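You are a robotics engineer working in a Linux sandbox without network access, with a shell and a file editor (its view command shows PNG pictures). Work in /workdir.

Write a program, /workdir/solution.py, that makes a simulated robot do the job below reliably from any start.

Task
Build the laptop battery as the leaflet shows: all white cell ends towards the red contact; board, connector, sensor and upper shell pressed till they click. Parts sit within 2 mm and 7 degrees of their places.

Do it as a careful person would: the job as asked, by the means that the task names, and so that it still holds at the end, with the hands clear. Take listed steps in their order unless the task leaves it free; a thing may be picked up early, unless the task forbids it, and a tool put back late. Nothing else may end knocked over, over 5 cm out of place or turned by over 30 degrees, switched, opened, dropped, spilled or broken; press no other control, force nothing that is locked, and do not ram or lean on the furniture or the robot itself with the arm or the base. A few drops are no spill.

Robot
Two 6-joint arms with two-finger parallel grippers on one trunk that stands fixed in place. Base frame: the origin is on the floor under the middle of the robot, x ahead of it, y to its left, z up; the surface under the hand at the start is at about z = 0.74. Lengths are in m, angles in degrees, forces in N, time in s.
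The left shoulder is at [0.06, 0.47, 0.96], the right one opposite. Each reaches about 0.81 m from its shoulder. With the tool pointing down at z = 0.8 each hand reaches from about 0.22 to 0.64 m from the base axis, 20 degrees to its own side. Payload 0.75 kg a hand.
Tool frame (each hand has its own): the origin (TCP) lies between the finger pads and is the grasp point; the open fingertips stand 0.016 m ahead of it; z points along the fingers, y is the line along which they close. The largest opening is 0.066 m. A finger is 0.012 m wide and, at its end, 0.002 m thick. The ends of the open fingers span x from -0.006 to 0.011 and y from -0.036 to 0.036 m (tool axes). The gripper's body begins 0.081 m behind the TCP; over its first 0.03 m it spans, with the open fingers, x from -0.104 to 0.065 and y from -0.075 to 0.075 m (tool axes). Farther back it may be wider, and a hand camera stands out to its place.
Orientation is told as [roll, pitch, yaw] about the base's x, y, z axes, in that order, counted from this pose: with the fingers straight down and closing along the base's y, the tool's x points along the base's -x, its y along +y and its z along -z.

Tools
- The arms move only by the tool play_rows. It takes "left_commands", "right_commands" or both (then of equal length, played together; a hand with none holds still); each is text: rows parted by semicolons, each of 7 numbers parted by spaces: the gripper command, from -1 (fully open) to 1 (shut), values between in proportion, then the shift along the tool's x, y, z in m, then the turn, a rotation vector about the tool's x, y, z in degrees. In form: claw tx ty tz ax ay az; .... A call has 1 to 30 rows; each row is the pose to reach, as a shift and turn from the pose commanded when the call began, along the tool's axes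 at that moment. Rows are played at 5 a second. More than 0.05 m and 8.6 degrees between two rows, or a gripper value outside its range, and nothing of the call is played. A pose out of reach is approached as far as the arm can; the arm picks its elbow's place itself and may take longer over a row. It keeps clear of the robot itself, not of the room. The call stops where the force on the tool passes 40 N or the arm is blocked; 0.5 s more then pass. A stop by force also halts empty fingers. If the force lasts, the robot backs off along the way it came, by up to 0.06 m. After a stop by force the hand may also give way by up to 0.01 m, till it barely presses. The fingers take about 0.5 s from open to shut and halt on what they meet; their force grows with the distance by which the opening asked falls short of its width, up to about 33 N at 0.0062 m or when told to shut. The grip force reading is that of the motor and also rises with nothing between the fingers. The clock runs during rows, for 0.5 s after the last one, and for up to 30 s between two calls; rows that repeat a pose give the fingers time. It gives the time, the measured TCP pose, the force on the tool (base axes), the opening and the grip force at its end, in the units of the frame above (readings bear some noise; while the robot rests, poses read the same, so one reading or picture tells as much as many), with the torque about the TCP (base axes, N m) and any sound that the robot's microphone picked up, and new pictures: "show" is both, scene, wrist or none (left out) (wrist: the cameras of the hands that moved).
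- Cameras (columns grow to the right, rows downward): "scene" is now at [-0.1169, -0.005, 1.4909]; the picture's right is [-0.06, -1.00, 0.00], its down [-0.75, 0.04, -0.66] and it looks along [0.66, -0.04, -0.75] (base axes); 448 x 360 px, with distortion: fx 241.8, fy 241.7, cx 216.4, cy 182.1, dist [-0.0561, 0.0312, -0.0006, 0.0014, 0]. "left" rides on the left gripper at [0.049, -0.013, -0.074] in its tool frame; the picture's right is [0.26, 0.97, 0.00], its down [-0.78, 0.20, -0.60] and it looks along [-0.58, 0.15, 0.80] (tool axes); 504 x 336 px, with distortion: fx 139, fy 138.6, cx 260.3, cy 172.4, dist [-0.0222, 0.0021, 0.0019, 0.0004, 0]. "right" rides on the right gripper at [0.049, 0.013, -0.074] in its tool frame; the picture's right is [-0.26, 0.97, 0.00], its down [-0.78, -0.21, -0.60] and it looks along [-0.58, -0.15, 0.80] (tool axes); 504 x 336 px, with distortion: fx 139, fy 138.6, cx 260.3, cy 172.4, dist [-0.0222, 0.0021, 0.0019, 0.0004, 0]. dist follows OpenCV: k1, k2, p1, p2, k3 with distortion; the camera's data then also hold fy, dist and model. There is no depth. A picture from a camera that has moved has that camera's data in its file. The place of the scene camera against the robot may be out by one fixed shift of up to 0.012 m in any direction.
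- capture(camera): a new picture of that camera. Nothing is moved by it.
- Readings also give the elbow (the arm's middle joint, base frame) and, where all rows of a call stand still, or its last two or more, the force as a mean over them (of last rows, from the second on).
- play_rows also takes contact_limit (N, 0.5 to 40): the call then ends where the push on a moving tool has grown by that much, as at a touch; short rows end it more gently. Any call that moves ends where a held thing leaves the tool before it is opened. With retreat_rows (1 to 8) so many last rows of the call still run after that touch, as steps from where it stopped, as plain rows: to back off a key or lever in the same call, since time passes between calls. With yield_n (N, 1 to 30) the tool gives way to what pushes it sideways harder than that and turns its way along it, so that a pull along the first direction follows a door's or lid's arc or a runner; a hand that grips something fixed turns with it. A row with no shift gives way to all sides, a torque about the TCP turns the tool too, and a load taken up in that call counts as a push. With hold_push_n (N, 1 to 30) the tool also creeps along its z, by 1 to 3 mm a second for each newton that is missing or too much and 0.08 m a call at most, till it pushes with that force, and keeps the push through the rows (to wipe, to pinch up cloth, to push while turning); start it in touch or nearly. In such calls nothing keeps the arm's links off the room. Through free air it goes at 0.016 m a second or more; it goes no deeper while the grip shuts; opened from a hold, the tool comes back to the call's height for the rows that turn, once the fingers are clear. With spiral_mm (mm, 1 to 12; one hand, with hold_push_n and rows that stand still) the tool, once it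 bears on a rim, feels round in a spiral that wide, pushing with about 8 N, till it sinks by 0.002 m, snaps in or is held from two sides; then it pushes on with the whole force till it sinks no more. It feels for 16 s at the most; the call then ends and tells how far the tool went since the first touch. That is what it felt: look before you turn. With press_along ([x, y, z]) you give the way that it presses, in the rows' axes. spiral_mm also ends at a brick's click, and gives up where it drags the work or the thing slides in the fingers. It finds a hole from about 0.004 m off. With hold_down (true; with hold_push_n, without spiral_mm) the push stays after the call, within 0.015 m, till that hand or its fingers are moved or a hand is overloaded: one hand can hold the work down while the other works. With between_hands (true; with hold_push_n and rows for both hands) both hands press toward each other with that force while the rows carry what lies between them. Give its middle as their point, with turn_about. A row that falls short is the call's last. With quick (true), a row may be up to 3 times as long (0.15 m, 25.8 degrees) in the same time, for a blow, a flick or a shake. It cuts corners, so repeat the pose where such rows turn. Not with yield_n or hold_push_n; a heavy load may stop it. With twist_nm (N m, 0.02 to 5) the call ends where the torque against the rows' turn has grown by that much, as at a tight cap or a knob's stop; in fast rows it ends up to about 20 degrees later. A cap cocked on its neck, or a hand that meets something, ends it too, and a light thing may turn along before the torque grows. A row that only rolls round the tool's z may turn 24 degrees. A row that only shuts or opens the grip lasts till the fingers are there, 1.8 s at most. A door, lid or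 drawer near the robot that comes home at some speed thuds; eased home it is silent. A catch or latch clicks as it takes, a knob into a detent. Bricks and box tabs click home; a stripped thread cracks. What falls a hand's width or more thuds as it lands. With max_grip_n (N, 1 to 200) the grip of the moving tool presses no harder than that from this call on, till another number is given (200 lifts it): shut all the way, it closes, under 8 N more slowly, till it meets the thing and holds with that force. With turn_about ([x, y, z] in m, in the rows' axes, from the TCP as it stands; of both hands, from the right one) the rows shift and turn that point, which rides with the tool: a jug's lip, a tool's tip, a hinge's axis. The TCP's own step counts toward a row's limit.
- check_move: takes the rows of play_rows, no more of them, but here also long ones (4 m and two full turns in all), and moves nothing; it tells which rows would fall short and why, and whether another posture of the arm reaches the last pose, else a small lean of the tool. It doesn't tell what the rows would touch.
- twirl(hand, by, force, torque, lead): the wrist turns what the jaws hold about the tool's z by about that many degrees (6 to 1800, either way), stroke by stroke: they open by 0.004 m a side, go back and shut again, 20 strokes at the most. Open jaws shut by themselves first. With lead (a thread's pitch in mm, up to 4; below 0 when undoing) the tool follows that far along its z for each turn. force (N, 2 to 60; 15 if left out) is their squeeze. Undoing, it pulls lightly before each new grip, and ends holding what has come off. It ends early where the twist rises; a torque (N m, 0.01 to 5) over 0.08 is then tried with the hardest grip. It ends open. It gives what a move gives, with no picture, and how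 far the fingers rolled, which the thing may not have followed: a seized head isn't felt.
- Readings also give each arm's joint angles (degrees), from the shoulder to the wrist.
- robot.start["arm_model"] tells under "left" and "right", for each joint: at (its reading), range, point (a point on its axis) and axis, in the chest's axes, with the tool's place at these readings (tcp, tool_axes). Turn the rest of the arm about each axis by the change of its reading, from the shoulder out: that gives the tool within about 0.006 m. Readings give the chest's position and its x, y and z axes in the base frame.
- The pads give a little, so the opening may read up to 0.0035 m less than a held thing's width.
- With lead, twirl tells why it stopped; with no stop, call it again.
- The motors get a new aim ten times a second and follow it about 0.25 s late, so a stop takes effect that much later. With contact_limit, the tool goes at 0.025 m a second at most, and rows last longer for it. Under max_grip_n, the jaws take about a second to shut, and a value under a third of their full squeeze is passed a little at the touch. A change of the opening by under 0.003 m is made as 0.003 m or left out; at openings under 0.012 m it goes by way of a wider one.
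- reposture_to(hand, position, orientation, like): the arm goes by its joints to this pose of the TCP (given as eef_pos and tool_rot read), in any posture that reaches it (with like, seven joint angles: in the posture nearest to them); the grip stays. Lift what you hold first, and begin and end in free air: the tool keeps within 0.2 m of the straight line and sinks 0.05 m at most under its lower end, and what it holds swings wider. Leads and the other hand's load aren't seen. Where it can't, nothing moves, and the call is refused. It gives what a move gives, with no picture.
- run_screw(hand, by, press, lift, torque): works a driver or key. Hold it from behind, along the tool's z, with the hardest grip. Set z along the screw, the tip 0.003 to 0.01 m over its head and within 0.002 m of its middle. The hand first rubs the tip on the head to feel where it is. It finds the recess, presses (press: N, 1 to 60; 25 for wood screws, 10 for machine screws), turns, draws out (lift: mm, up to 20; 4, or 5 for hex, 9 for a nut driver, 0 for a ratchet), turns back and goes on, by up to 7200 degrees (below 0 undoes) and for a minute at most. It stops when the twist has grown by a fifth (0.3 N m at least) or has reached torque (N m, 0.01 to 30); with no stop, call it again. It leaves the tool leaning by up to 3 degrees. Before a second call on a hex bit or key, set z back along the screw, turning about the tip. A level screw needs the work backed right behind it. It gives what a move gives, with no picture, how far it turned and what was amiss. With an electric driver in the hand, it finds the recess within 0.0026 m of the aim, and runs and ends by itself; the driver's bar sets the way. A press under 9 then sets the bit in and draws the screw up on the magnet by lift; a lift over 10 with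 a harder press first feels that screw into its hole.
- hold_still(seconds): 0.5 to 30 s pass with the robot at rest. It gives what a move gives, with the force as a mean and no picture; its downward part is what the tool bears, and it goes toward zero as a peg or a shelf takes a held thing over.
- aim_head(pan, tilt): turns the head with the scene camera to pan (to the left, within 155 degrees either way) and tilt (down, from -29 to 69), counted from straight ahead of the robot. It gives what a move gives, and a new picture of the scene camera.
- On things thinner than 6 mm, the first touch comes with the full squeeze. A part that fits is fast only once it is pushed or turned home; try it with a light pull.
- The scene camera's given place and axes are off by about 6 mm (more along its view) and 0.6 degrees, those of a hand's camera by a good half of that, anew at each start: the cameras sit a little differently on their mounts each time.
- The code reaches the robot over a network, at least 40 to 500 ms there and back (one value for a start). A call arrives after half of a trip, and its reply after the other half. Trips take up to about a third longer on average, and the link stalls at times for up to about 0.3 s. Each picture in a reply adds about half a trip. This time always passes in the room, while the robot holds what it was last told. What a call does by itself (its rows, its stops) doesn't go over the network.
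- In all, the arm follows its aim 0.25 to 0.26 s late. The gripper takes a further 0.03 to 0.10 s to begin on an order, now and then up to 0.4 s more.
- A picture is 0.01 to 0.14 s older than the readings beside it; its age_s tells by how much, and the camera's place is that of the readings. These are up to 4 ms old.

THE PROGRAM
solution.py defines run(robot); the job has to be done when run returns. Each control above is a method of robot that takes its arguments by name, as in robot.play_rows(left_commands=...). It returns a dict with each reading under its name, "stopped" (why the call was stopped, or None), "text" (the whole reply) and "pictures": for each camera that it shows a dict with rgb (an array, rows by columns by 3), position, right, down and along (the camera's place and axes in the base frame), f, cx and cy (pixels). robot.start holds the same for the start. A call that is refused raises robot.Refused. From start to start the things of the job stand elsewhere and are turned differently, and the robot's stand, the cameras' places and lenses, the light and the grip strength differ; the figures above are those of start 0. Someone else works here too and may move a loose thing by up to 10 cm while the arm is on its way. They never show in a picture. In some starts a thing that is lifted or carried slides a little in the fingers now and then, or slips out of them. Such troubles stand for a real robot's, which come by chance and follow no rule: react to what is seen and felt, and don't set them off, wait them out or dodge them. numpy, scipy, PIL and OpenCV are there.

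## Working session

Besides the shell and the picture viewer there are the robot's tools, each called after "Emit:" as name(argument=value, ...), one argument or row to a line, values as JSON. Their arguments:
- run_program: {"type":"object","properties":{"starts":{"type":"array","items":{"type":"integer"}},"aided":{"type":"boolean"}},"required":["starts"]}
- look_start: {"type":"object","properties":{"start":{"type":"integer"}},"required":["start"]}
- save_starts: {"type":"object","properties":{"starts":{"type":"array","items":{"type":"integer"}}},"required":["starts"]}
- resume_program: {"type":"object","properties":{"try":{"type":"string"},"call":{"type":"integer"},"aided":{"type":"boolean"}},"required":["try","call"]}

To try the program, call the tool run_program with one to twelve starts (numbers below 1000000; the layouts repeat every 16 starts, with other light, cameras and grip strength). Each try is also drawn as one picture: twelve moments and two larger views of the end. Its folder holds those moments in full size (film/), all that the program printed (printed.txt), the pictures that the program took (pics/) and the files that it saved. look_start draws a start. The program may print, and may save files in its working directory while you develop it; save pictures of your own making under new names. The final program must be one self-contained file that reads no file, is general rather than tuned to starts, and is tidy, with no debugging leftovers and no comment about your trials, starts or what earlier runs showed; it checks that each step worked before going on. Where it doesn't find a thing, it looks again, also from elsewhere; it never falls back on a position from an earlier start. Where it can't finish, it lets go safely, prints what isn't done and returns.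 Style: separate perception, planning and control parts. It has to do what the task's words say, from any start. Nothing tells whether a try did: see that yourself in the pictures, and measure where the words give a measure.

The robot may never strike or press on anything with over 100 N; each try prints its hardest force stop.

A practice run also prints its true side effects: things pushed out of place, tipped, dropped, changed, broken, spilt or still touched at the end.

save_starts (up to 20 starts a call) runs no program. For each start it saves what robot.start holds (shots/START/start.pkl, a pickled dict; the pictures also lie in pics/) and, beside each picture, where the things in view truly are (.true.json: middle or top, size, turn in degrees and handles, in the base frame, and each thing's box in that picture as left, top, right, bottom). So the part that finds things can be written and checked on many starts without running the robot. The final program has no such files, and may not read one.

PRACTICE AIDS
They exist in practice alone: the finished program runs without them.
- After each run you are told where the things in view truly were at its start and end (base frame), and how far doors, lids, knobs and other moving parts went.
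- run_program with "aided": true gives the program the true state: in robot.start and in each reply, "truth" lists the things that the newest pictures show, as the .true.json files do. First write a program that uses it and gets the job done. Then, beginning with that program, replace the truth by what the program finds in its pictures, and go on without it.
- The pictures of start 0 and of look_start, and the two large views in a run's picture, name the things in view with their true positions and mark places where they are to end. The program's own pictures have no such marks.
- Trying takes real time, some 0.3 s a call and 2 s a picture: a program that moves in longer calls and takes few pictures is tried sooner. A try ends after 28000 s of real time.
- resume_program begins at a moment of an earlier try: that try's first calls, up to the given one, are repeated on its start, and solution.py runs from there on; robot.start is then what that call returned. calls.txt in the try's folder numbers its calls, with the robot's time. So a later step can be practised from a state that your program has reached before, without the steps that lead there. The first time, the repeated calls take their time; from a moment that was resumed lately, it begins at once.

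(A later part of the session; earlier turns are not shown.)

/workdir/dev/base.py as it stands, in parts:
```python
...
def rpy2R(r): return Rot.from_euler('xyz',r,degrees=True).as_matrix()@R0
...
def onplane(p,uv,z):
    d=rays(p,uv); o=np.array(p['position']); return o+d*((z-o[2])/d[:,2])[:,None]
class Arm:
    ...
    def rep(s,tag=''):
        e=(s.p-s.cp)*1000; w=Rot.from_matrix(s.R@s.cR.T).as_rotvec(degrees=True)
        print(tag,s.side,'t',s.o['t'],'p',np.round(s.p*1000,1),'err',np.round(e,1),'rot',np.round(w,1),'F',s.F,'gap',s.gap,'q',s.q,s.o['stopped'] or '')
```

Emit:
run_program(
  starts=[0],
  aided=true,
)

```text
start 0: the program ran to its end; ended at 76 s after 49 calls; force stops 0; side effects: none; picture: runs/003_start0/film.png
truly, at the start (base frame, m): minus contact middle [0.356, -0.234, 0.755], turned -92.0 degrees; bridge contact middle [0.354, -0.282, 0.755], turned -92.0 degrees; bridge contact middle [0.422, -0.237, 0.755], turned -92.0 degrees; plus contact middle [0.42, -0.285, 0.755], turned -92.0 degrees; battery cell middle [0.295, 0.164, 0.749], turned -115.0 degrees; battery cell middle [0.345, -0.05, 0.749], turned 151.0 degrees; battery cell middle [0.45, 0.186, 0.755], turned 93.0 degrees; battery cell middle [0.659, 0.077, 0.749], turned -94.0 degrees; battery cell middle [0.324, 0.027, 0.749], turned 70.0 degrees; battery cell middle [0.614, 0.176, 0.752], turned -45.0 degrees; control board middle [0.363, -0.311, 0.749], turned -174.0 degrees; connector middle [0.298, -0.125, 0.743], turned -122.0 degrees; heat sensor middle [0.658, -0.179, 0.743], turned 39.0 degrees; upper battery shell middle [0.581, -0.06, 0.747], turned -84.0 degrees; contact rest middle [0.447, -0.262, 0.745], turned -92.0 degrees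; wide red plug middle [0.45, -0.36, 0.744], turned -90.0 degrees
truly, at the end (base frame, m): minus contact middle [0.356, -0.234, 0.755], turned -92.0 degrees; bridge contact middle [0.354, -0.282, 0.755], turned -92.0 degrees; bridge contact middle [0.422, -0.237, 0.755], turned -92.0 degrees; plus contact middle [0.42, -0.285, 0.755], turned -92.0 degrees; battery cell middle [0.295, 0.164, 0.749], turned -115.0 degrees; battery cell middle [0.345, -0.05, 0.749], turned 151.0 degrees; battery cell middle [0.45, 0.186, 0.755], turned 93.0 degrees; battery cell middle [0.659, 0.077, 0.749], turned -94.0 degrees; battery cell middle [0.324, 0.027, 0.749], turned 70.0 degrees; battery cell middle [0.614, 0.176, 0.752], turned -45.0 degrees; control board middle [0.363, -0.311, 0.749], turned -174.0 degrees; connector middle [0.298, -0.125, 0.743], turned -122.0 degrees; upper battery shell middle [0.581, -0.06, 0.747], turned -84.0 degrees; white tray middle [0.418, 0.35, 0.757], turned -90.0 degrees; cell rest middle [0.472, 0.168, 0.745], turned -89.0 degrees; red lead middle [0.352, -0.385, 0.742]
.   898. ] err [-116.7  -97.    38. ] rot [ 0.4 19.2 -0.2] F [1.5 0.6 4.2] gap 0.066 q [ 28.9  21.2   0.  100.6 -33.8  30.4  54.5] 
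taken dict_keys(['stopped', 'text', 'taken', 'truth', 'pictures'])
shell right t 22.1 p [ 356.4 -235.1  889.6] err [-128.6  -95.1   89.6] rot [-0.5 20.1 -0.3] F [12.   7.  -2.5] gap 0.066 q [32.9 22.3  0.  95.1 10.5 80.2 29.7] 
shell right t 24.4 p [ 348.4 -236.1  883.1] err [-136.6  -96.1   98.1] rot [-0.2 18.8  0.3] F [-8.9 -4.2  2. ] gap 0.066 q [29.6 32.5  0.  85.8 17.9 96.5 25.7] 
shell right t 26.8 p [ 349.9 -160.   885.8] err [-135.1 -100.    85.8] rot [-1.1 20.8 -0.1] F [ 3.1  2.4 -4.6] gap 0.066 q [41.  30.1  0.  82.9 12.7 83.9 37.8] 
shell right t 29.1 p [ 349.  -157.5  882. ] err [-136.   -97.5   97. ] rot [-0.4 19.   0.1] F [-10.6  -8.8   0.5] gap 0.066 q [ 37.1  40.9   0.   70.7  22.3 100.7  34.8] 
shell right t 31.5 p [349.5 -79.4 888.5] err [-135.5  -99.4   88.5] rot [-0.9 20.1  0.1] F [-0.7 -1.1 -1.5] gap 0.066 q [47.7 40.8  0.  63.1 14.1 90.6 45.9] 
shell right t 33.8 p [349.5 -77.6 881. ] err [-135.5  -97.6   96. ] rot [-0.3 19.   0.2] F [-14.2 -13.2   0.7] gap 0.066 q [ 43.5  53.7   0.   46.6  26.9 108.4  45.3] 
shell right t 40.1 p [ 313.1 -198.5  893.6] err [-131.9  -98.5  108.6] rot [-0.3 19.4 -0.2] F [5.1 4.1 1.7] gap 0.066 q [ 40.5  19.2   0.   98.9  12.6  77.3 -53.8] 
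shell right t 42.4 p [ 310.7 -116.6  894.1] err [-134.3  -96.6  109.1] rot [-0.2 19.2  0.3] F [-9.5 -8.4 -0.6] gap 0.066 q [ 48.2  28.8   0.   83.1  14.1  81.7 -45.8] 
shell right t 44.8 p [310.7 -40.1 893.3] err [-134.3 -100.1  108.3] rot [-0.4 19.1  0.1] F [ -9.9 -12.1  -0.5] gap 0.066 q [ 53.8  41.1   0.   61.4  15.   89.5 -38.1] 
board right t 50.8 p [ 265.5 -385.4  927.4] err [-124.5  -95.4  127.4] rot [ 0.2 19.6 -0. ] F [ 8.2  3.4 -0.6] gap 0.066 q [ 17.1  -6.5   0.  126.4   6.   79.   15.1] 
board right t 55.0 p [ 256.9 -386.   928.6] err [-123.1  -96.   128.6] rot [ 0.3 19.4  0.2] F [ 8.3  1.8 -1. ] gap 0.066 q [ 17.5  -8.3   0.  128.    6.1  78.9 105.1] 
conn right t 63.1 p [ 183.7 -221.8  930.9] err [-126.3  -96.8  155.9] rot [ 0.1 18.8 -0.2] F [1.6 0.  4.6] gap 0.066 q [ 52.8  -2.4   0.  120.7  15.7  73.8  46.9] 
upper right t 69.9 p [ 465.1 -165.6  861.2] err [-134.9  -95.6   61.2] rot [ 0.  18.9  0.4] F [1.1 0.7 3.7] gap 0.066 q [33.  49.2  0.  52.4 10.2 94.3 31.9] 
sensor right t 72.5 p [ 502.2 -277.7  810.6] err [-147.8  -97.7   30.6] rot [-0.4 20.7 -0.2] F [15.5  7.1 -4.6] gap 0.066 q [22.  42.9  0.  73.3  3.8 73.9 20.7]
```

```bash
cd /workdir; ls runs/003_start0 runs/003_start0/pics | head -30; head -c 4500 runs/003_start0/printed.txt; head -c 1500 runs/003_start0/calls.txt
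```

```text
runs/003_start0:
D.pkl
calls.txt
film
film.png
pics
printed.txt
solution.py

runs/003_start0/pics:
000_left.json
000_left.png
000_right.json
000_right.png
000_scene.json
000_scene.png
003_right.json
003_right.png
006_right.json
006_right.png
008_right.json
008_right.png
010_right.json
010_right.png
013_right.json
013_right.png
015_right.json
015_right.png
019_right.json
019_right.png
/workdir/runs/003_start0 ['.link', 'solution.py', 'printed.txt', 'pics'] True 2
['Refused', 'start']
 left t 1.9 p [ 332.5  302.2 1029.8] err [ 2.5  2.2 -0.2] rot [-0.2  0.3  0. ] F [ 7.6 -4.7  3.5] gap 0.066 q [ 3.170e+01 -6.600e+00  0.000e+00  1.033e+02 -1.000e-01  8.410e+01
  3.160e+01] 
t: 1.9
left_eef_pos: [0.3325, 0.3022, 1.0298]
left_tool_rot: [0.5, 0.7, -0.1]
left_wrist_force: [7.6, -4.7, 3.5]
left_wrist_torque: [0.14, 0.17, 0.01]
left_finger_gap: 0.066
left_finger_force: 0.0
left_joint angles: [31.7, -6.6, 0.0, 103.3, -0.1, 84.1, 31.6]
left_elbow: [0.0809, 0.4571, 1.2649]
right_eef_pos: [0.3978, -0.2239, 1.0294]
right_tool_rot: [-0.6, 0.7, 0.2]
right_wrist_force: [-2.6, -1.8, -1.1]
right_wrist_torque: [0.1, 0.0, -0.02]
right_finger_gap: 0.066
right_finger_force: 0.0
right_joint angles: [36.1, 12.2, 0.0, 80.1, 0.0, 88.7, 35.8]
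right_elbow: [0.158, -0.3989, 1.2409]
left joints allow a turn about the tool's z of: [200.0, -140.0]
chest position: [-0.0001, -0.0001, 0.9599]
chest axes: [[1.0, 0.0, 0.0], [0.0, 1.0, 0.0], [0.0, 0.0, 1.0]]
head pan, tilt: [-3.2, 48.5]
leaf right t 4.4 p [569.1 -47.1 974.3] err [-90.9 -97.1  24.3] rot [-0.4 19.9  0. ] F [-3.  -4.1  1.2] gap 0.066 q [ 47.1  60.5   0.   13.7 -25.4  81.4  45.1] 
leaf right t 6.9 p [538.  -49.4 876.2] err [-122.   -99.4   16.2] rot [-1.3 20.7 -0.3] F [15.4 17.6 -2.7] gap 0.066 q [ 49.3  49.8   0.   53.  -31.2  58.1  61.2] 
leaf right t 9.5 p [ 571.4 -155.9  966.9] err [-88.6 -95.9  16.9] rot [-0.6 20.4 -0.3] F [13.9 10.4 -1.1] gap 0.066 q [ 38.5  32.7   0.   66.6 -26.   55.6  48.5] 
leaf right t 11.9 p [ 541.4 -155.6  892.3] err [-118.6  -95.6   32.3] rot [-0.1 19.8 -0.2] F [5.1 5.  1.3] gap 0.066 q [ 40.7  32.4   0.   82.4 -34.1  42.6  61.7] 
leaf right t 14.4 p [ 570.4 -266.2  966.2] err [-89.6 -96.2  16.2] rot [-0.4 20.8 -0.3] F [ 7.6  3.8 -2.8] gap 0.066 q [ 27.3  20.6   0.   86.5 -22.3  44.3  39.5] 
leaf right t 16.8 p [ 543.3 -267.   898. ] err [-116.7  -97.    38. ] rot [ 0.4 19.2 -0.2] F [1.5 0.6 4.2] gap 0.066 q [ 28.9  21.2   0.  100.6 -33.8  30.4  54.5] 
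taken dict_keys(['stopped', 'text', 'taken', 'truth', 'pictures'])
shell right t 22.1 p [ 356.4 -235.1  889.6] err [-128.6  -95.1   89.6] rot [-0.5 20.1 -0.3] F [12.   7.  -2.5] gap 0.066 q [32.9 22.3  0.  95.1 10.5 80.2 29.7] 
shell right t 24.4 p [ 348.4 -236.1  883.1] err [-136.6  -96.1   98.1] rot [-0.2 18.8  0.3] F [-8.9 -4.2  2. ] gap 0.066 q [29.6 32.5  0.  85.8 17.9 96.5 25.7] 
shell right t 26.8 p [ 349.9 -160.   885.8] err [-135.1 -100.    85.8] rot [-1.1 20.8 -0.1] F [ 3.1  2.4 -4.6] gap 0.066 q [41.  30.1  0.  82.9 12.7 83.9 37.8] 
shell right t 29.1 p [ 349.  -157.5  882. ] err [-136.   -97.5   97. ] rot [-0.4 19.   0.1] F [-10.6  -8.8   0.5] gap 0.066 q [ 37.1  40.9   0.   70.7  22.3 100.7  34.8] 
shell right t 31.5 p [349.5 -79.4 888.5] err [-135.5  -99.4   88.5] rot [-0.9 20.1  0.1] F [-0.7 -1.1 -1.5] gap 0.066 q [47.7 40.8  0.  63.1 14.1 90.6 45.9] 
shell right t 33.8 p [349.5 -77.6 881. ] err [-135.5  -97.6   96. ] rot [-0.3 19.   0.2] F [-14.2 -13.2   0.7] gap 0.066 q [ 43.5  53.7   0.   46.6  26.9 108.4  45.3] 
shell right t 40.1 p [ 313.1 -198.5  893.6] err [-131.9  -98.5  108.6] rot [-0.3 19.4 -0.2] F [5.1 4.1 1.7] gap 0.066 q [ 40.5  19.2   0.   98.9  12.6  77.3 -53.8] 
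shell right t 42.4 p [ 310.7 -116.6  894.1] err [-134.3  -96.6  109.1] rot [-0.2 19.2  0.3] F [-9.5 -8.4 -0.6] gap 0.066 q [ 48.2  28.8   0.   83.1  14.1  81.7 -45.8] 
shell right t 44.8 p [310.7 -40.1 893.3] err [-134.3 -100.1  108.3] rot [-0.4 19.1  0.1] F [ -9.9 -12.1  -0.5] gap 0.066 q [ 53.8  41.1   0.   61.4  15.   89.5 -38.1] 
board right t 50.8 p [ 265.5 -385.4  927.4] err [-124.5  -95.4  127.4] rot [ 0.2 19.6 -0. ] F [ 8.2  3.4 -0.6] gap 0.066 q [ 17.1  -6.5   0.  126.4   6.   79.   15.1] 
board right t 55.0 p [ 256.9 -386.   928.6] err [-123.1  -96.   128.6] rot [ 0.3 19.4  0.2] F [ 8.3  1.8 -1. ] gap 0.066 q [ 17.5  -8.3   0.  128.    6.1  78.9 105.1] 
conn right t 63.1 p [ 183.7 -221.8  930.9] err [-126.3  -96.8  155.9] rot [ 0.1 18.8 -0.2] F [1.6 0.  4.6] gap 0.066 q [ 52.8  -2.4   0.  120.7  15.7  73.8  46.9] 
upper right t 69.9 p [ 465.1 -165.6  861.2] err [-134.9  -95.6   61.2] rot [ 0.  18.9  0.4] F [1.1 0.7 3.7] gap 0.066 q [33.  49.2  0.  52.4 10.2 94.3 31.9] 
sensor right t 72.5 p [ 502.2 -277.7  810.6] err [-147.8  -97.7   30.6] rot [-0.4 20.7 -0.2] F [15.5  7.1 -4.6] gap 0.066 q [22.  42.9  0.  73.3  3.8 73.9 20.7] 
1 1.9 s play_rows
2 4.4 s play_rows
3 4.7 s capture
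4 6.9 s play_rows
5 7.3 s capture
6 9.5 s play_rows
7 9.9 s capture
8 11.9 s play_rows
9 12.2 s capture
10 14.4 s play_rows
11 14.8 s capture
12 16.8 s play_rows
13 17.2 s capture
14 20.0 s play_rows
15 22.1 s play_rows
16 22.4 s capture
17 24.4 s play_rows
18 24.8 s capture
19 26.8 s play_rows
20 27.1 s capture
21 29.1 s play_rows
22 29.5 s capture
23 31.5 s play_rows
24 31.8 s capture
25 33.8 s play_rows
26 34.2 s capture
27 36.4 s play_rows
28 40.1 s play_rows
29 40.4 s capture
30 42.4 s play_rows
31 42.8 s capture
32 44.8 s play_rows
33 45.2 s capture
34 49.0 s play_rows
35 50.8 s play_rows
36 51.1 s capture
37 55.0 s play_rows
38 55.4 s capture
39 59.2 s play_rows
40 61.5 s play_rows
41 63.1 s play_rows
42 63.5 s capture
43 65.3 s play_rows
44 68.2 s play_rows
45 69.9 s play_rows
46 70.2 s capture
47 72.5 s play_rows
48 72.8 s capture
49 76.0 s play_rows
```

```bash
cd /workdir; cat > dev/kin0.py <<'E'
import sys; sys.path.insert(0,'dev')
from base import *
np.set_printoptions(precision=4,suppress=True,linewidth=160)
def fk_pts(m,q):
    R=np.eye(3); t=np.zeros(3); P=[];A=[]
    for a,p,d in zip(m['axis'],m['point'],np.array(q)-m['at']):
        a=np.array(a,float);p=np.array(p)
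        P.append(R@p+t);A.append(R@a)
        if not a.any(): continue
        Q=Rot.from_rotvec(a/np.linalg.norm(a)*d,degrees=True).as_matrix()
        t=R@(p-Q@p)+t; R=R@Q
    return np.array(P),np.array(A),R@m['tcp']+t,R@np.array(m['tool_axes']).T
for s in (0,1,5):
  st=pickle.load(open(f'shots/{s}/start.pkl','rb'))
  for h in('left','right'):
    P,A,t,R=fk_pts(st['arm_model'][h],np.zeros(7))
    if s==0: print(h);print(np.c_[P,A]);print(R)
    print(t, st['chest position'])
st=pickle.load(open(f'shots/0/start.pkl','rb'))
for q,p in (([47.1,60.5,0,13.7,-25.4,81.4,45.1],[569.1,-47.1,974.3]),([17.5,-8.3,0,128,6.1,78.9,105.1],[256.9,-386,928.6]),([43.5,53.7,0,46.6,26.9,108.4,45.3],[349.5,-77.6,881.])):
    print((fk_pts(st['arm_model']['right'],q)[2]+st['chest position'])*1000-p)
for s in range(16):
  st=pickle.load(open(f'shots/{s}/start.pkl','rb'))
  P=st['pictures']
  print(s,st['chest position'],P['scene']['position'],P['scene']['f'],P['left']['f'],P['right']['f'],P['left']['cx'],P['right']['cy'],P['left']['dist'][:2],st['head pan, tilt'], [ (np.array(P[h]['position'])-st[h+'_eef_pos'])@rpy2R(st[h+'_tool_rot']) for h in ('left',)],P['left']['along']@rpy2R(st['left_tool_rot']))
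E
python3 dev/kin0.py
```

```text
left
[[ 0.06    0.47   -0.048   0.      0.     -1.    ]
 [ 0.06    0.47    0.      0.0001  1.      0.    ]
 [ 0.06    0.47    0.      0.      0.      0.    ]
 [ 0.1196  0.47    0.3     0.0001  1.      0.    ]
 [ 0.1195  0.47    0.5    -0.      0.     -1.    ]
 [ 0.1196  0.47    0.5999  0.0001  1.0001 -0.    ]
 [ 0.1195  0.47    0.7046  0.      0.     -1.    ]]
[[ 1.      0.0009 -0.0008]
 [-0.0009  1.     -0.    ]
 [ 0.0009  0.      1.    ]]
[0.1194 0.47   0.7996] [-0.0001, -0.0001, 0.9599]
right
[[ 0.06   -0.47   -0.0481  0.      0.      1.    ]
 [ 0.06   -0.47    0.      0.      1.      0.    ]
 [ 0.06   -0.47    0.      0.      0.      0.    ]
 [ 0.1196 -0.47    0.3001  0.      1.     -0.    ]
 [ 0.1196 -0.47    0.5    -0.0001 -0.0001  1.    ]
 [ 0.1195 -0.47    0.6001 -0.0001  1.      0.0001]
 [ 0.1195 -0.47    0.7049 -0.0002 -0.0001  1.    ]]
[[ 1.     -0.0009 -0.001 ]
 [ 0.0008  1.     -0.0001]
 [ 0.001   0.0001  1.    ]]
[ 0.1195 -0.4701  0.7999] [-0.0001, -0.0001, 0.9599]
[0.1194 0.4701 0.7997] [-0.0, 0.0, 0.96]
[ 0.1194 -0.4699  0.7998] [-0.0, 0.0, 0.96]
[0.1194 0.47   0.7998] [0.0001, -0.0, 0.9602]
[ 0.1195 -0.4701  0.7997] [0.0001, -0.0, 0.9602]
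[-0.1705  0.1749 -0.3712]
[-0.115  -0.201  -0.2015]
[-0.4216  0.0583 -0.1935]
0 [-0.0001, -0.0001, 0.9599] [-0.1169 -0.005   1.4909] 241.8 139.0 139.0 260.3 172.4 [-0.0222  0.0021] [-3.2, 48.5] [array([ 0.0488, -0.0133, -0.0736])] [-0.577   0.1527  0.8024]
1 [-0.0, 0.0, 0.96] [-0.1226 -0.0073  1.4837] 242.3 139.0 139.0 260.3 172.4 [-0.0222  0.0021] [-5.0, 53.2] [array([ 0.0488, -0.0125, -0.0736])] [-0.5759  0.1554  0.8027]
2 [-0.0001, 0.0001, 0.96] [-0.1159 -0.0132  1.4935] 183.1 139.0 139.0 260.3 172.4 [-0.0222  0.0021] [-8.3, 46.8] [array([ 0.0489, -0.013 , -0.0738])] [-0.5774  0.154   0.8018]
3 [0.0001, -0.0001, 0.9601] [-0.1157 -0.0139  1.494 ] 246.1 139.0 139.0 260.3 172.4 [-0.0222  0.0021] [-8.7, 46.5] [array([ 0.0487, -0.013 , -0.0739])] [-0.5762  0.1525  0.803 ]
4 [0.0001, 0.0001, 0.96] [-0.1192 -0.0004  1.4876] 239.0 139.0 139.0 260.3 172.4 [-0.0222  0.0021] [-0.3, 50.5] [array([ 0.048, -0.013, -0.074])] [-0.5775  0.1517  0.8022]
5 [0.0001, -0.0, 0.9602] [-0.1132  0.0093  1.4969] 177.3 139.0 139.0 260.3 172.4 [-0.0222  0.0021] [5.7, 44.7] [array([ 0.0485, -0.0133, -0.074 ])] [-0.5774  0.1528  0.802 ]
6 [0.0, -0.0001, 0.96] [-0.1294  0.0023  1.4761] 216.3 139.0 139.0 260.3 172.4 [-0.0222  0.0021] [1.7, 58.5] [array([ 0.045 , -0.0116, -0.0693])] [-0.5766  0.1529  0.8026]
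7 [-0.0, -0.0, 0.96] [-0.1161 -0.0039  1.492 ] 242.6 139.0 139.0 260.3 172.4 [-0.0222  0.0021] [-2.5, 47.7] [array([ 0.0486, -0.0124, -0.0739])] [-0.577   0.1527  0.8023]
8 [-0.0, 0.0001, 0.9599] [-0.1227 -0.009   1.4837] 230.9 139.0 139.0 260.3 172.4 [-0.0222  0.0021] [-6.0, 53.1] [array([ 0.0482, -0.0135, -0.074 ])] [-0.5774  0.1533  0.8019]
9 [0.0002, -0.0001, 0.9601] [-0.119  -0.0313  1.4955] 177.8 139.0 139.0 260.3 172.4 [-0.0222  0.0021] [-19.6, 45.6] [array([ 0.0481, -0.0126, -0.074 ])] [-0.5773  0.1521  0.8022]
10 [-0.0002, 0.0001, 0.96] [-0.1262 -0.0063  1.4795] 192.8 139.0 139.0 260.3 172.4 [-0.0222  0.0021] [-4.4, 56.0] [array([ 0.0486, -0.0128, -0.0736])] [-0.5771  0.1534  0.8021]
11 [-0.0, -0.0001, 0.9601] [-0.1169  0.0232  1.4949] 192.0 139.0 139.0 260.3 172.4 [-0.0222  0.0021] [14.4, 45.9] [array([ 0.0484, -0.013 , -0.074 ])] [-0.5774  0.1512  0.8024]
12 [0.0001, -0.0001, 0.96] [-0.135  -0.0168  1.4725] 192.2 139.0 139.0 260.3 172.4 [-0.0222  0.0021] [-13.1, 61.2] [array([ 0.0485, -0.013 , -0.0736])] [-0.5777  0.1517  0.8021]
13 [0.0, -0.0, 0.9601] [-0.1278 -0.0026  1.4777] 231.5 139.0 139.0 260.3 172.4 [-0.0222  0.0021] [-1.8, 57.4] [array([ 0.0484, -0.0131, -0.0739])] [-0.577   0.1525  0.8024]
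14 [0.0002, 0.0001, 0.9599] [-0.122  -0.0117  1.4851] 182.8 139.0 139.0 260.3 172.4 [-0.0222  0.0021] [-7.9, 52.2] [array([ 0.0483, -0.013 , -0.0739])] [-0.5768  0.1536  0.8022]
15 [0.0001, 0.0002, 0.96] [-0.1296  0.0097  1.4765] 242.2 139.0 139.0 260.3 172.4 [-0.0222  0.0021] [7.2, 58.2] [array([ 0.0489, -0.0129, -0.0738])] [-0.5757  0.1533  0.8033]
```

```bash
cd /workdir; cat >> dev/base.py <<'E'
def Rx(a): return Rot.from_euler('x',a,degrees=True).as_matrix()
def Ry(a): return Rot.from_euler('y',a,degrees=True).as_matrix()
def Rz(a): return Rot.from_euler('z',a,degrees=True).as_matrix()
def ik(side,p,R):
    s=1 if side=='right' else -1
    w=np.array(p)-0.2*R[:,2]-[0.06,-s*0.47,0.96]
    a1=np.degrees(np.arctan2(w[1],w[0])); r=np.hypot(w[0],w[1]); d=np.linalg.norm(w)
    L1=np.hypot(.0595,.3); L2=.3; o=np.degrees(np.arctan2(.0595,.3))
    c=(d*d-L1*L1-L2*L2)/(2*L1*L2)
    if c>1: return None
    e=np.degrees(np.arccos(c)); q4=e+o
    q2=np.degrees(np.arctan2(r,w[2])-np.arctan2(L2*np.sin(np.radians(e)),L1+L2*c))-o
    M=(Rz(a1)@Ry(q2+q4)).T@R
    a5,q6,a7=Rot.from_matrix(M).as_euler('ZYZ',degrees=True)
    return np.array([s*a1,q2,0,q4,s*a5,q6,s*a7])
E
cat > dev/e1.py <<'E'
def run(robot):
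    L=Arm(robot,'left'); R=Arm(robot,'right')
    L.go([0.3,0.35,1.03]); L.rep()
    D=[]
    def shot(A,tag):
        o=robot.capture(camera=A.side); D.append((tag,o,A.o)); A.rep(tag+str(len(D)-1))
        return o
    def go(p,r,tag=None):
        q=ik('right',p,rpy2R(r))
        if q is None or q[1]>69: print('unreach',p,r); return
        R.go(p,rpy2R(r),hold=2)
        if tag: shot(R,tag)
    for y in (-0.06,-0.17,-0.27):
        for z in (0.95,0.84):
            go([0.69 if z>0.9 else 0.67,y,z],[0,-50,20 if y>-0.1 else 10],'leaf')
    go([0.47,-0.17,0.95],[0,0,0])
    for y in (-0.17,-0.10,-0.03):
        go([0.475,y,0.79],[0,-5,0],'shell')
        go([0.44,y,0.785],[0,15,0],'shell')
    go([0.45,-0.15,0.85],[0,0,0])
    for y in (-0.17,-0.10,-0.03):
        go([0.455,y+0.02,0.785],[0,0,90],'shell')
    go([0.45,-0.15,0.85],[0,0,0])
    for y in (-0.17,-0.10):
        go([0.455,y-0.02,0.785],[0,0,-90],'shell')
    go([0.42,-0.3,0.85],[0,0,0])
    go([0.40,-0.31,0.795],[0,0,0],'contacts')
    go([0.40,-0.31,0.795],[0,0,-80],'contacts')
    go([0.50,-0.3,0.79],[0,0,0],'rest')
    go([0.53,-0.42,0.85],[0,0,0])
    go([0.53,-0.42,0.78],[0,0,30],'board')
    go([0.53,-0.3,0.85],[0,0,0])
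    go([0.635,-0.21,0.775],[0,-10,0],'conn')
    go([0.55,-0.13,0.85],[0,-10,0])
    go([0.55,-0.11,0.79],[0,-10,0],'upper')
    go([0.45,-0.1,0.85],[0,0,0])
    go([0.31,-0.048,0.85],[0,0,0])
    go([0.31,-0.048,0.77],[0,0,0],'sensor')
    go([0.4,-0.3,1.0],[0,0,0])
    pickle.dump(D,open('D.pkl','wb'))
E
cat dev/base.py dev/e1.py > solution.py; python3 - <<'E'
import sys; sys.path.insert(0,'dev')
from base import *
st=pickle.load(open('shots/2/start.pkl','rb'))
for h in('left','right'): print(ik(h,st[h+'_eef_pos'],rpy2R(st[h+'_tool_rot'])).round(1),st[h+'_joint angles'])
p=st['pictures']['scene']
print(onplane(p,[[60+500/2.6,40+(985-650)/2.6],[60+385/2.6,40+(992-650)/2.6]],0.74))
E
```

```text
[ 57.4  43.7   0.   35.5   0.  101.8  57.2] [57.4, 43.8, 0.0, 35.4, 0.0, 101.9, 57.1]
[39.3  2.   0.  92.9 -0.1 85.8 39.3] [39.3, 2.0, 0.0, 92.9, 0.0, 85.9, 39.3]
[[ 0.66257077 -0.3461651   0.74      ]
 [ 0.6773768  -0.07792991  0.74      ]]
```

Emit:
run_program(
  starts=[2],
  aided=true,
)

```text
start 2: the program ran to its end; ended at 68 s after 51 calls; force stops 0; side effects: none; picture: runs/004_start2/film.png
truly, at the start (base frame, m): minus contact middle [0.328, -0.295, 0.755], turned -89.0 degrees; bridge contact middle [0.33, -0.343, 0.755], turned -89.0 degrees; bridge contact middle [0.394, -0.293, 0.755], turned -89.0 degrees; plus contact middle [0.396, -0.341, 0.755], turned -89.0 degrees; battery cell middle [0.394, 0.055, 0.749], turned 179.0 degrees; battery cell middle [0.282, 0.135, 0.749], turned -77.0 degrees; battery cell middle [0.361, -0.065, 0.749], turned -135.0 degrees; battery cell middle [0.628, -0.053, 0.749], turned -88.0 degrees; battery cell middle [0.34, -0.167, 0.749], turned 152.0 degrees; battery cell middle [0.666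, 0.144, 0.749], turned 116.0 degrees; control board middle [0.528, -0.418, 0.743], turned 120.0 degrees; connector middle [0.631, -0.213, 0.743], turned -105.0 degrees; heat sensor middle [0.304, -0.048, 0.743], turned 49.0 degrees; upper battery shell middle [0.533, -0.071, 0.747], turned -86.0 degrees; lower battery shell middle [0.448, -0.09, 0.746], turned -90.0 degrees; cell rest middle [0.467, 0.124, 0.745], turned -91.0 degrees
truly, at the end (base frame, m): minus contact middle [0.328, -0.295, 0.755], turned -89.0 degrees; bridge contact middle [0.33, -0.343, 0.755], turned -89.0 degrees; bridge contact middle [0.394, -0.293, 0.755], turned -89.0 degrees; plus contact middle [0.396, -0.341, 0.755], turned -89.0 degrees; battery cell middle [0.394, 0.055, 0.749], turned 179.0 degrees; battery cell middle [0.282, 0.135, 0.749], turned -77.0 degrees; battery cell middle [0.361, -0.065, 0.749], turned -135.0 degrees; battery cell middle [0.628, -0.053, 0.749], turned -88.0 degrees; battery cell middle [0.34, -0.167, 0.749], turned 152.0 degrees; battery cell middle [0.666, 0.144, 0.749], turned 116.0 degrees; control board middle [0.528, -0.418, 0.743], turned 120.0 degrees; connector middle [0.631, -0.213, 0.743], turned -105.0 degrees; heat sensor middle [0.304, -0.048, 0.743], turned 49.0 degrees; upper battery shell middle [0.533, -0.071, 0.747], turned -86.0 degrees; contact rest middle [0.421, -0.317, 0.745], turned -89.0 degrees; wide red plug middle [0.451, -0.41, 0.744], turned -90.0 degrees
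7.2  795.8] err [2.8 2.8 5.8] rot [ 0.5 -0.2 -0.1] F [2.2 0.9 4.2] gap 0.066 q [37.  41.1  0.  79.5 -3.3 55.1 38.8] 
shell6 right t 19.4 p [ 440.1 -168.9  787.1] err [0.1 1.1 2.1] rot [-0.2 -0.3  0.4] F [-11.6  -8.8   1.7] gap 0.066 q [35.  47.3  0.  70.5  8.5 74.8 31.5] 
shell7 right t 21.1 p [472.4 -99.2 790.6] err [-2.6  0.8  0.6] rot [-0.3  0.5  0.3] F [-11.3  -9.7   2.8] gap 0.066 q [43.1 49.9  0.  63.1 -3.7 63.9 44.3] 
shell8 right t 22.8 p [440.  -99.4 786.6] err [0.  0.6 1.6] rot [-0.3 -0.1  0.2] F [-14.1 -12.2   2.6] gap 0.066 q [40.7 57.2  0.  50.9  9.5 83.7 38.5] 
shell9 right t 24.6 p [475.4 -30.  791.6] err [0.4 0.  1.6] rot [-0.   0.2  0.2] F [2.6 3.3 1.9] gap 0.066 q [47.8 64.9  0.  33.4 -3.6 78.6 48.1] 
unreach [0.44, -0.03, 0.785] [0, 15, 0]
shell10 right t 29.9 p [ 455.  -148.1  786.8] err [0.  1.9 1.8] rot [ 0.  -0.  -0.2] F [-0.5  2.   3.1] gap 0.066 q [ 39.2  43.5   0.   76.5   0.   60.  -50.6] 
shell11 right t 31.4 p [453.8 -77.3 786. ] err [-1.2  2.7  1. ] rot [-0.   0.   0.2] F [-12.9 -11.7   1.7] gap 0.066 q [ 44.9  53.1   0.   57.7  -0.1  69.3 -45.3] 
unreach [0.455, -0.009999999999999998, 0.785] [0, 0, 90]
shell12 right t 38.4 p [ 456.1 -185.7  791.2] err [1.1 4.3 6.2] rot [ 0.5 -0.5  0.5] F [0.2 1.2 4.6] gap 0.066 q [ 35.6  38.9   0.   84.5   0.2  55.9 125. ] 
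shell13 right t 39.9 p [ 453.4 -117.8  785.4] err [-1.6  2.2  0.4] rot [-0.   0.1  0.2] F [-11.2  -9.8   2.4] gap 0.066 q [4.180e+01 4.720e+01 0.000e+00 6.960e+01 1.000e-01 6.330e+01 1.316e+02] 
contacts14 right t 44.8 p [ 402.6 -306.9  799.7] err [2.6 3.1 4.7] rot [ 0.5 -0.5 -0.1] F [2.6 1.3 4.5] gap 0.066 q [ 25.4  22.2   0.  113.7   0.4  43.4  25.1] 
contacts15 right t 47.9 p [ 401.8 -308.2  797.4] err [1.8 1.8 2.4] rot [ 0.3 -0.4  0.1] F [-0.3 -1.1  1.4] gap 0.066 q [ 25.3  22.5   0.  113.9   0.2  43.1 105. ] 
rest16 right t 51.1 p [ 497.2 -297.4  791.2] err [-2.8  2.6  1.2] rot [ 0.5  0.2 -0.1] F [-10.7  -4.    2.5] gap 0.066 q [21.3 36.4  0.  89.2  0.7 54.4 20.9] 
board17 right t 55.0 p [ 530.2 -418.6  784.4] err [0.2 1.4 4.4] rot [ 0.5  0.2 -0.2] F [-0.9  0.1  3.1] gap 0.066 q [  6.   37.8   0.   88.2   0.6  54.1 -24.2] 
unreach [0.635, -0.21, 0.775] [0, -10, 0]
upper18 right t 60.3 p [ 549.1 -111.5  791.2] err [-0.9 -1.5  1.2] rot [-0.3  0.6  0.1] F [-14.9 -11.6   3.5] gap 0.066 q [38.2 59.9  0.  43.7 -6.4 69.3 39.9] 
sensor19 right t 65.3 p [314.1 -44.  774. ] err [4.1 4.  4. ] rot [ 0.2 -0.3  0.2] F [0.4 1.9 5. ] gap 0.066 q [59.3 42.3  0.  81.7 -0.2 55.7 59.1]
```

```bash
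cd /workdir; cat > dev/mont.py <<'E'
import sys,pickle,cv2,numpy as np
def mont(ims,cols,out,labels=None):
    h=max(i.shape[0] for i in ims); w=max(i.shape[1] for i in ims)
    rows=(len(ims)+cols-1)//cols; M=np.zeros((rows*h,cols*w,3),np.uint8)
    for k,i in enumerate(ims):
        i=np.ascontiguousarray(i)
        if labels is not None: cv2.putText(i,str(labels[k]),(4,18),0,0.6,(0,255,255),2)
        M[k//cols*h:k//cols*h+i.shape[0],k%cols*w:k%cols*w+i.shape[1]]=i
    cv2.imwrite(out,M)
def bgr(p,crop=None,z=1,flip=True,gamma=1):
    im=p['rgb'][:,:,::-1]
    if gamma!=1: im=((im/255.)**gamma*255).astype(np.uint8)
    if crop: im=im[crop[1]:crop[3],crop[0]:crop[2]]
    if flip: im=im[::-1,::-1]
    return cv2.resize(np.ascontiguousarray(im),None,fx=z,fy=z,interpolation=cv2.INTER_CUBIC)
E
python3 - <<'E'
import sys; sys.path.insert(0,'dev')
from mont import *
D=pickle.load(open('runs/004_start2/D.pkl','rb'))
print([d[0] for d in D])
mont([bgr(d[1]['pictures']['right'],z=1.5) for d in D[:5]],2,'v/a.png',range(5))
E
```

```text
['leaf', 'leaf', 'leaf', 'leaf', 'leaf', 'shell', 'shell', 'shell', 'shell', 'shell', 'shell', 'shell', 'shell', 'shell', 'contacts', 'contacts', 'rest', 'board', 'upper', 'sensor']
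```

View /workdir/v/a.png

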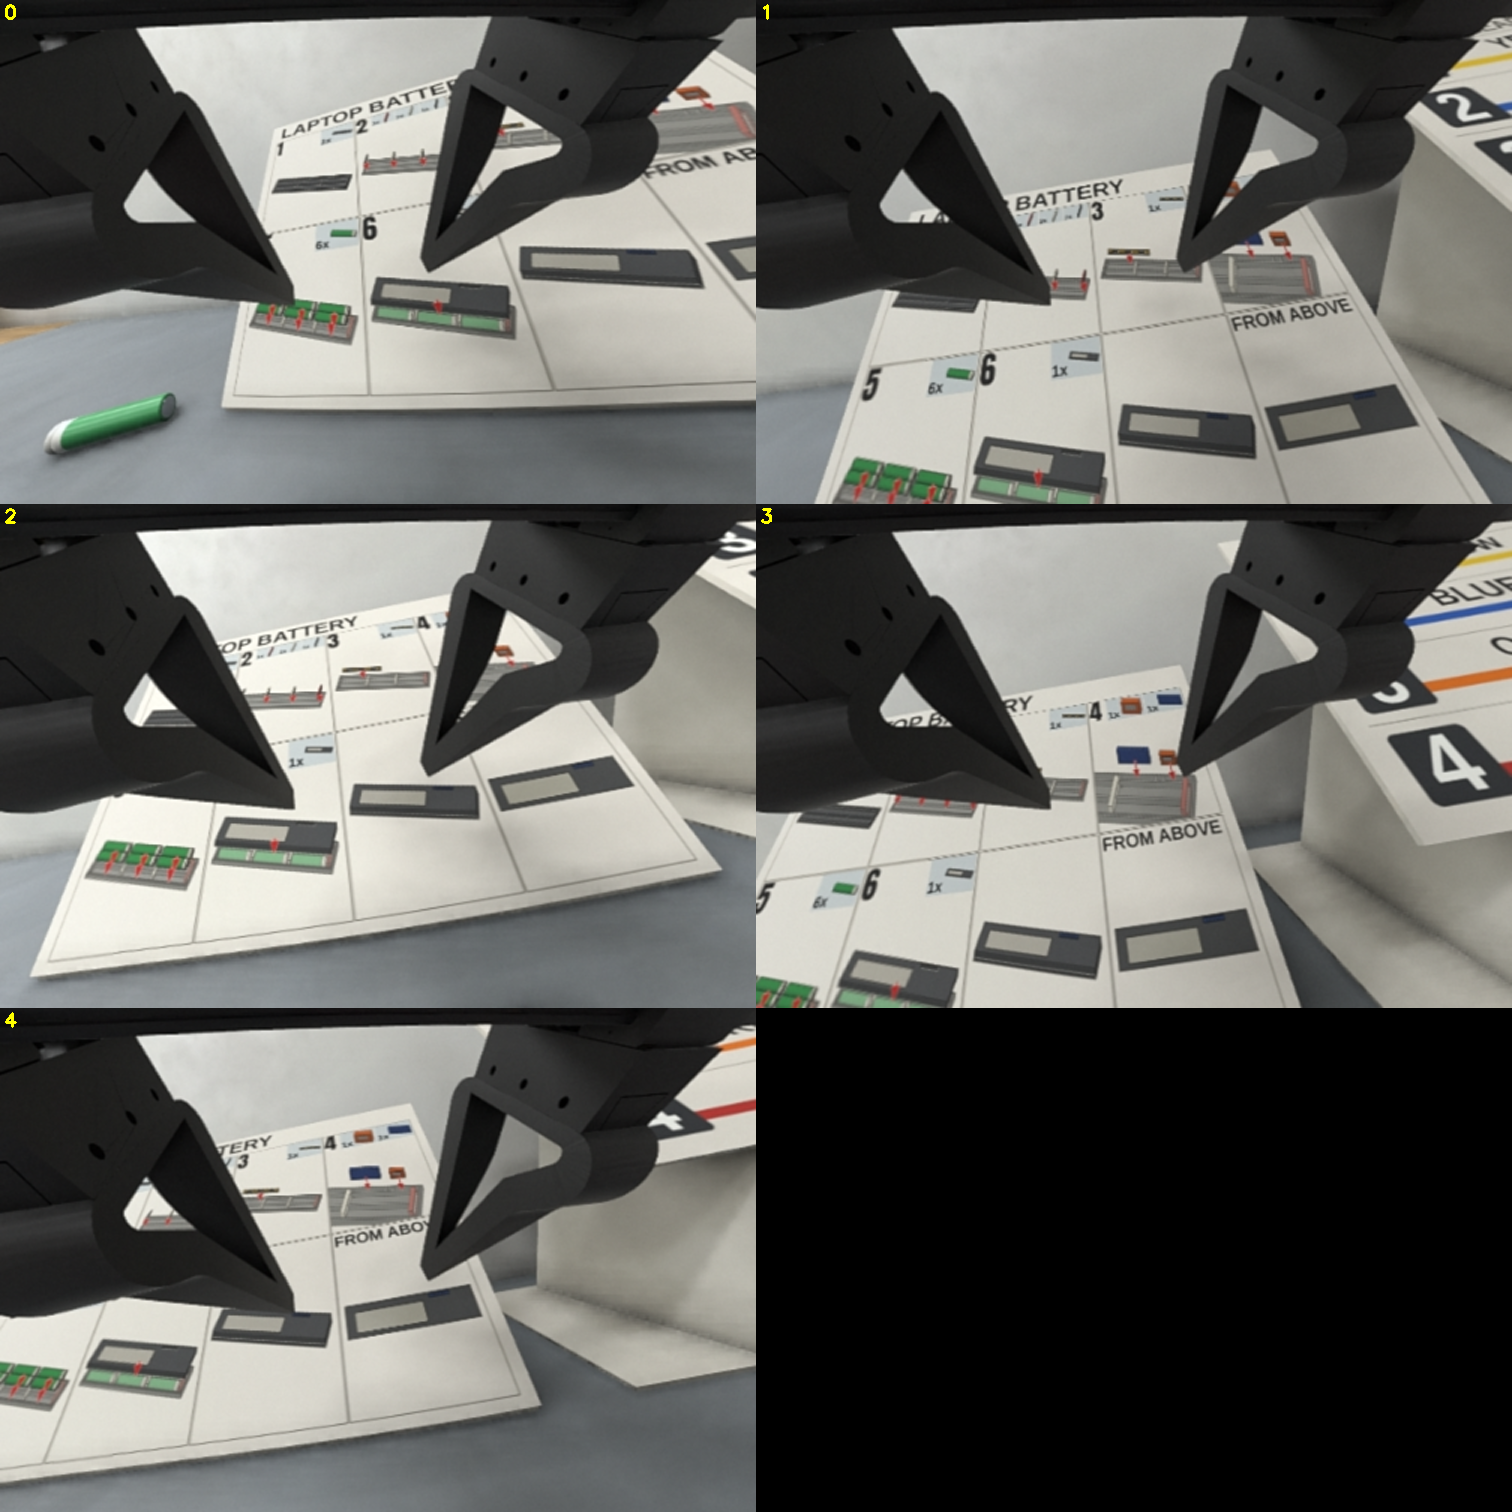

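```bash
cd /workdir; python3 - <<'E'
import sys; sys.path.insert(0,'dev')
from mont import *
D=pickle.load(open('runs/004_start2/D.pkl','rb'))
mont([bgr(D[k][1]['pictures']['right'],crop=(0,0,504,210),z=3,gamma=0.65) for k in (5,6)],1,'v/a.png',(5,6))
mont([bgr(D[k][1]['pictures']['right'],crop=(0,0,504,210),z=3,gamma=0.65) for k in (8,9)],1,'v/b.png',(8,9))
mont([bgr(D[k][1]['pictures']['right'],crop=(130,0,380,220),z=3.2,gamma=0.65) for k in (10,11,12,13)],2,'v/c.png',(10,11,12,13))
E
```

```text
(no output)
```

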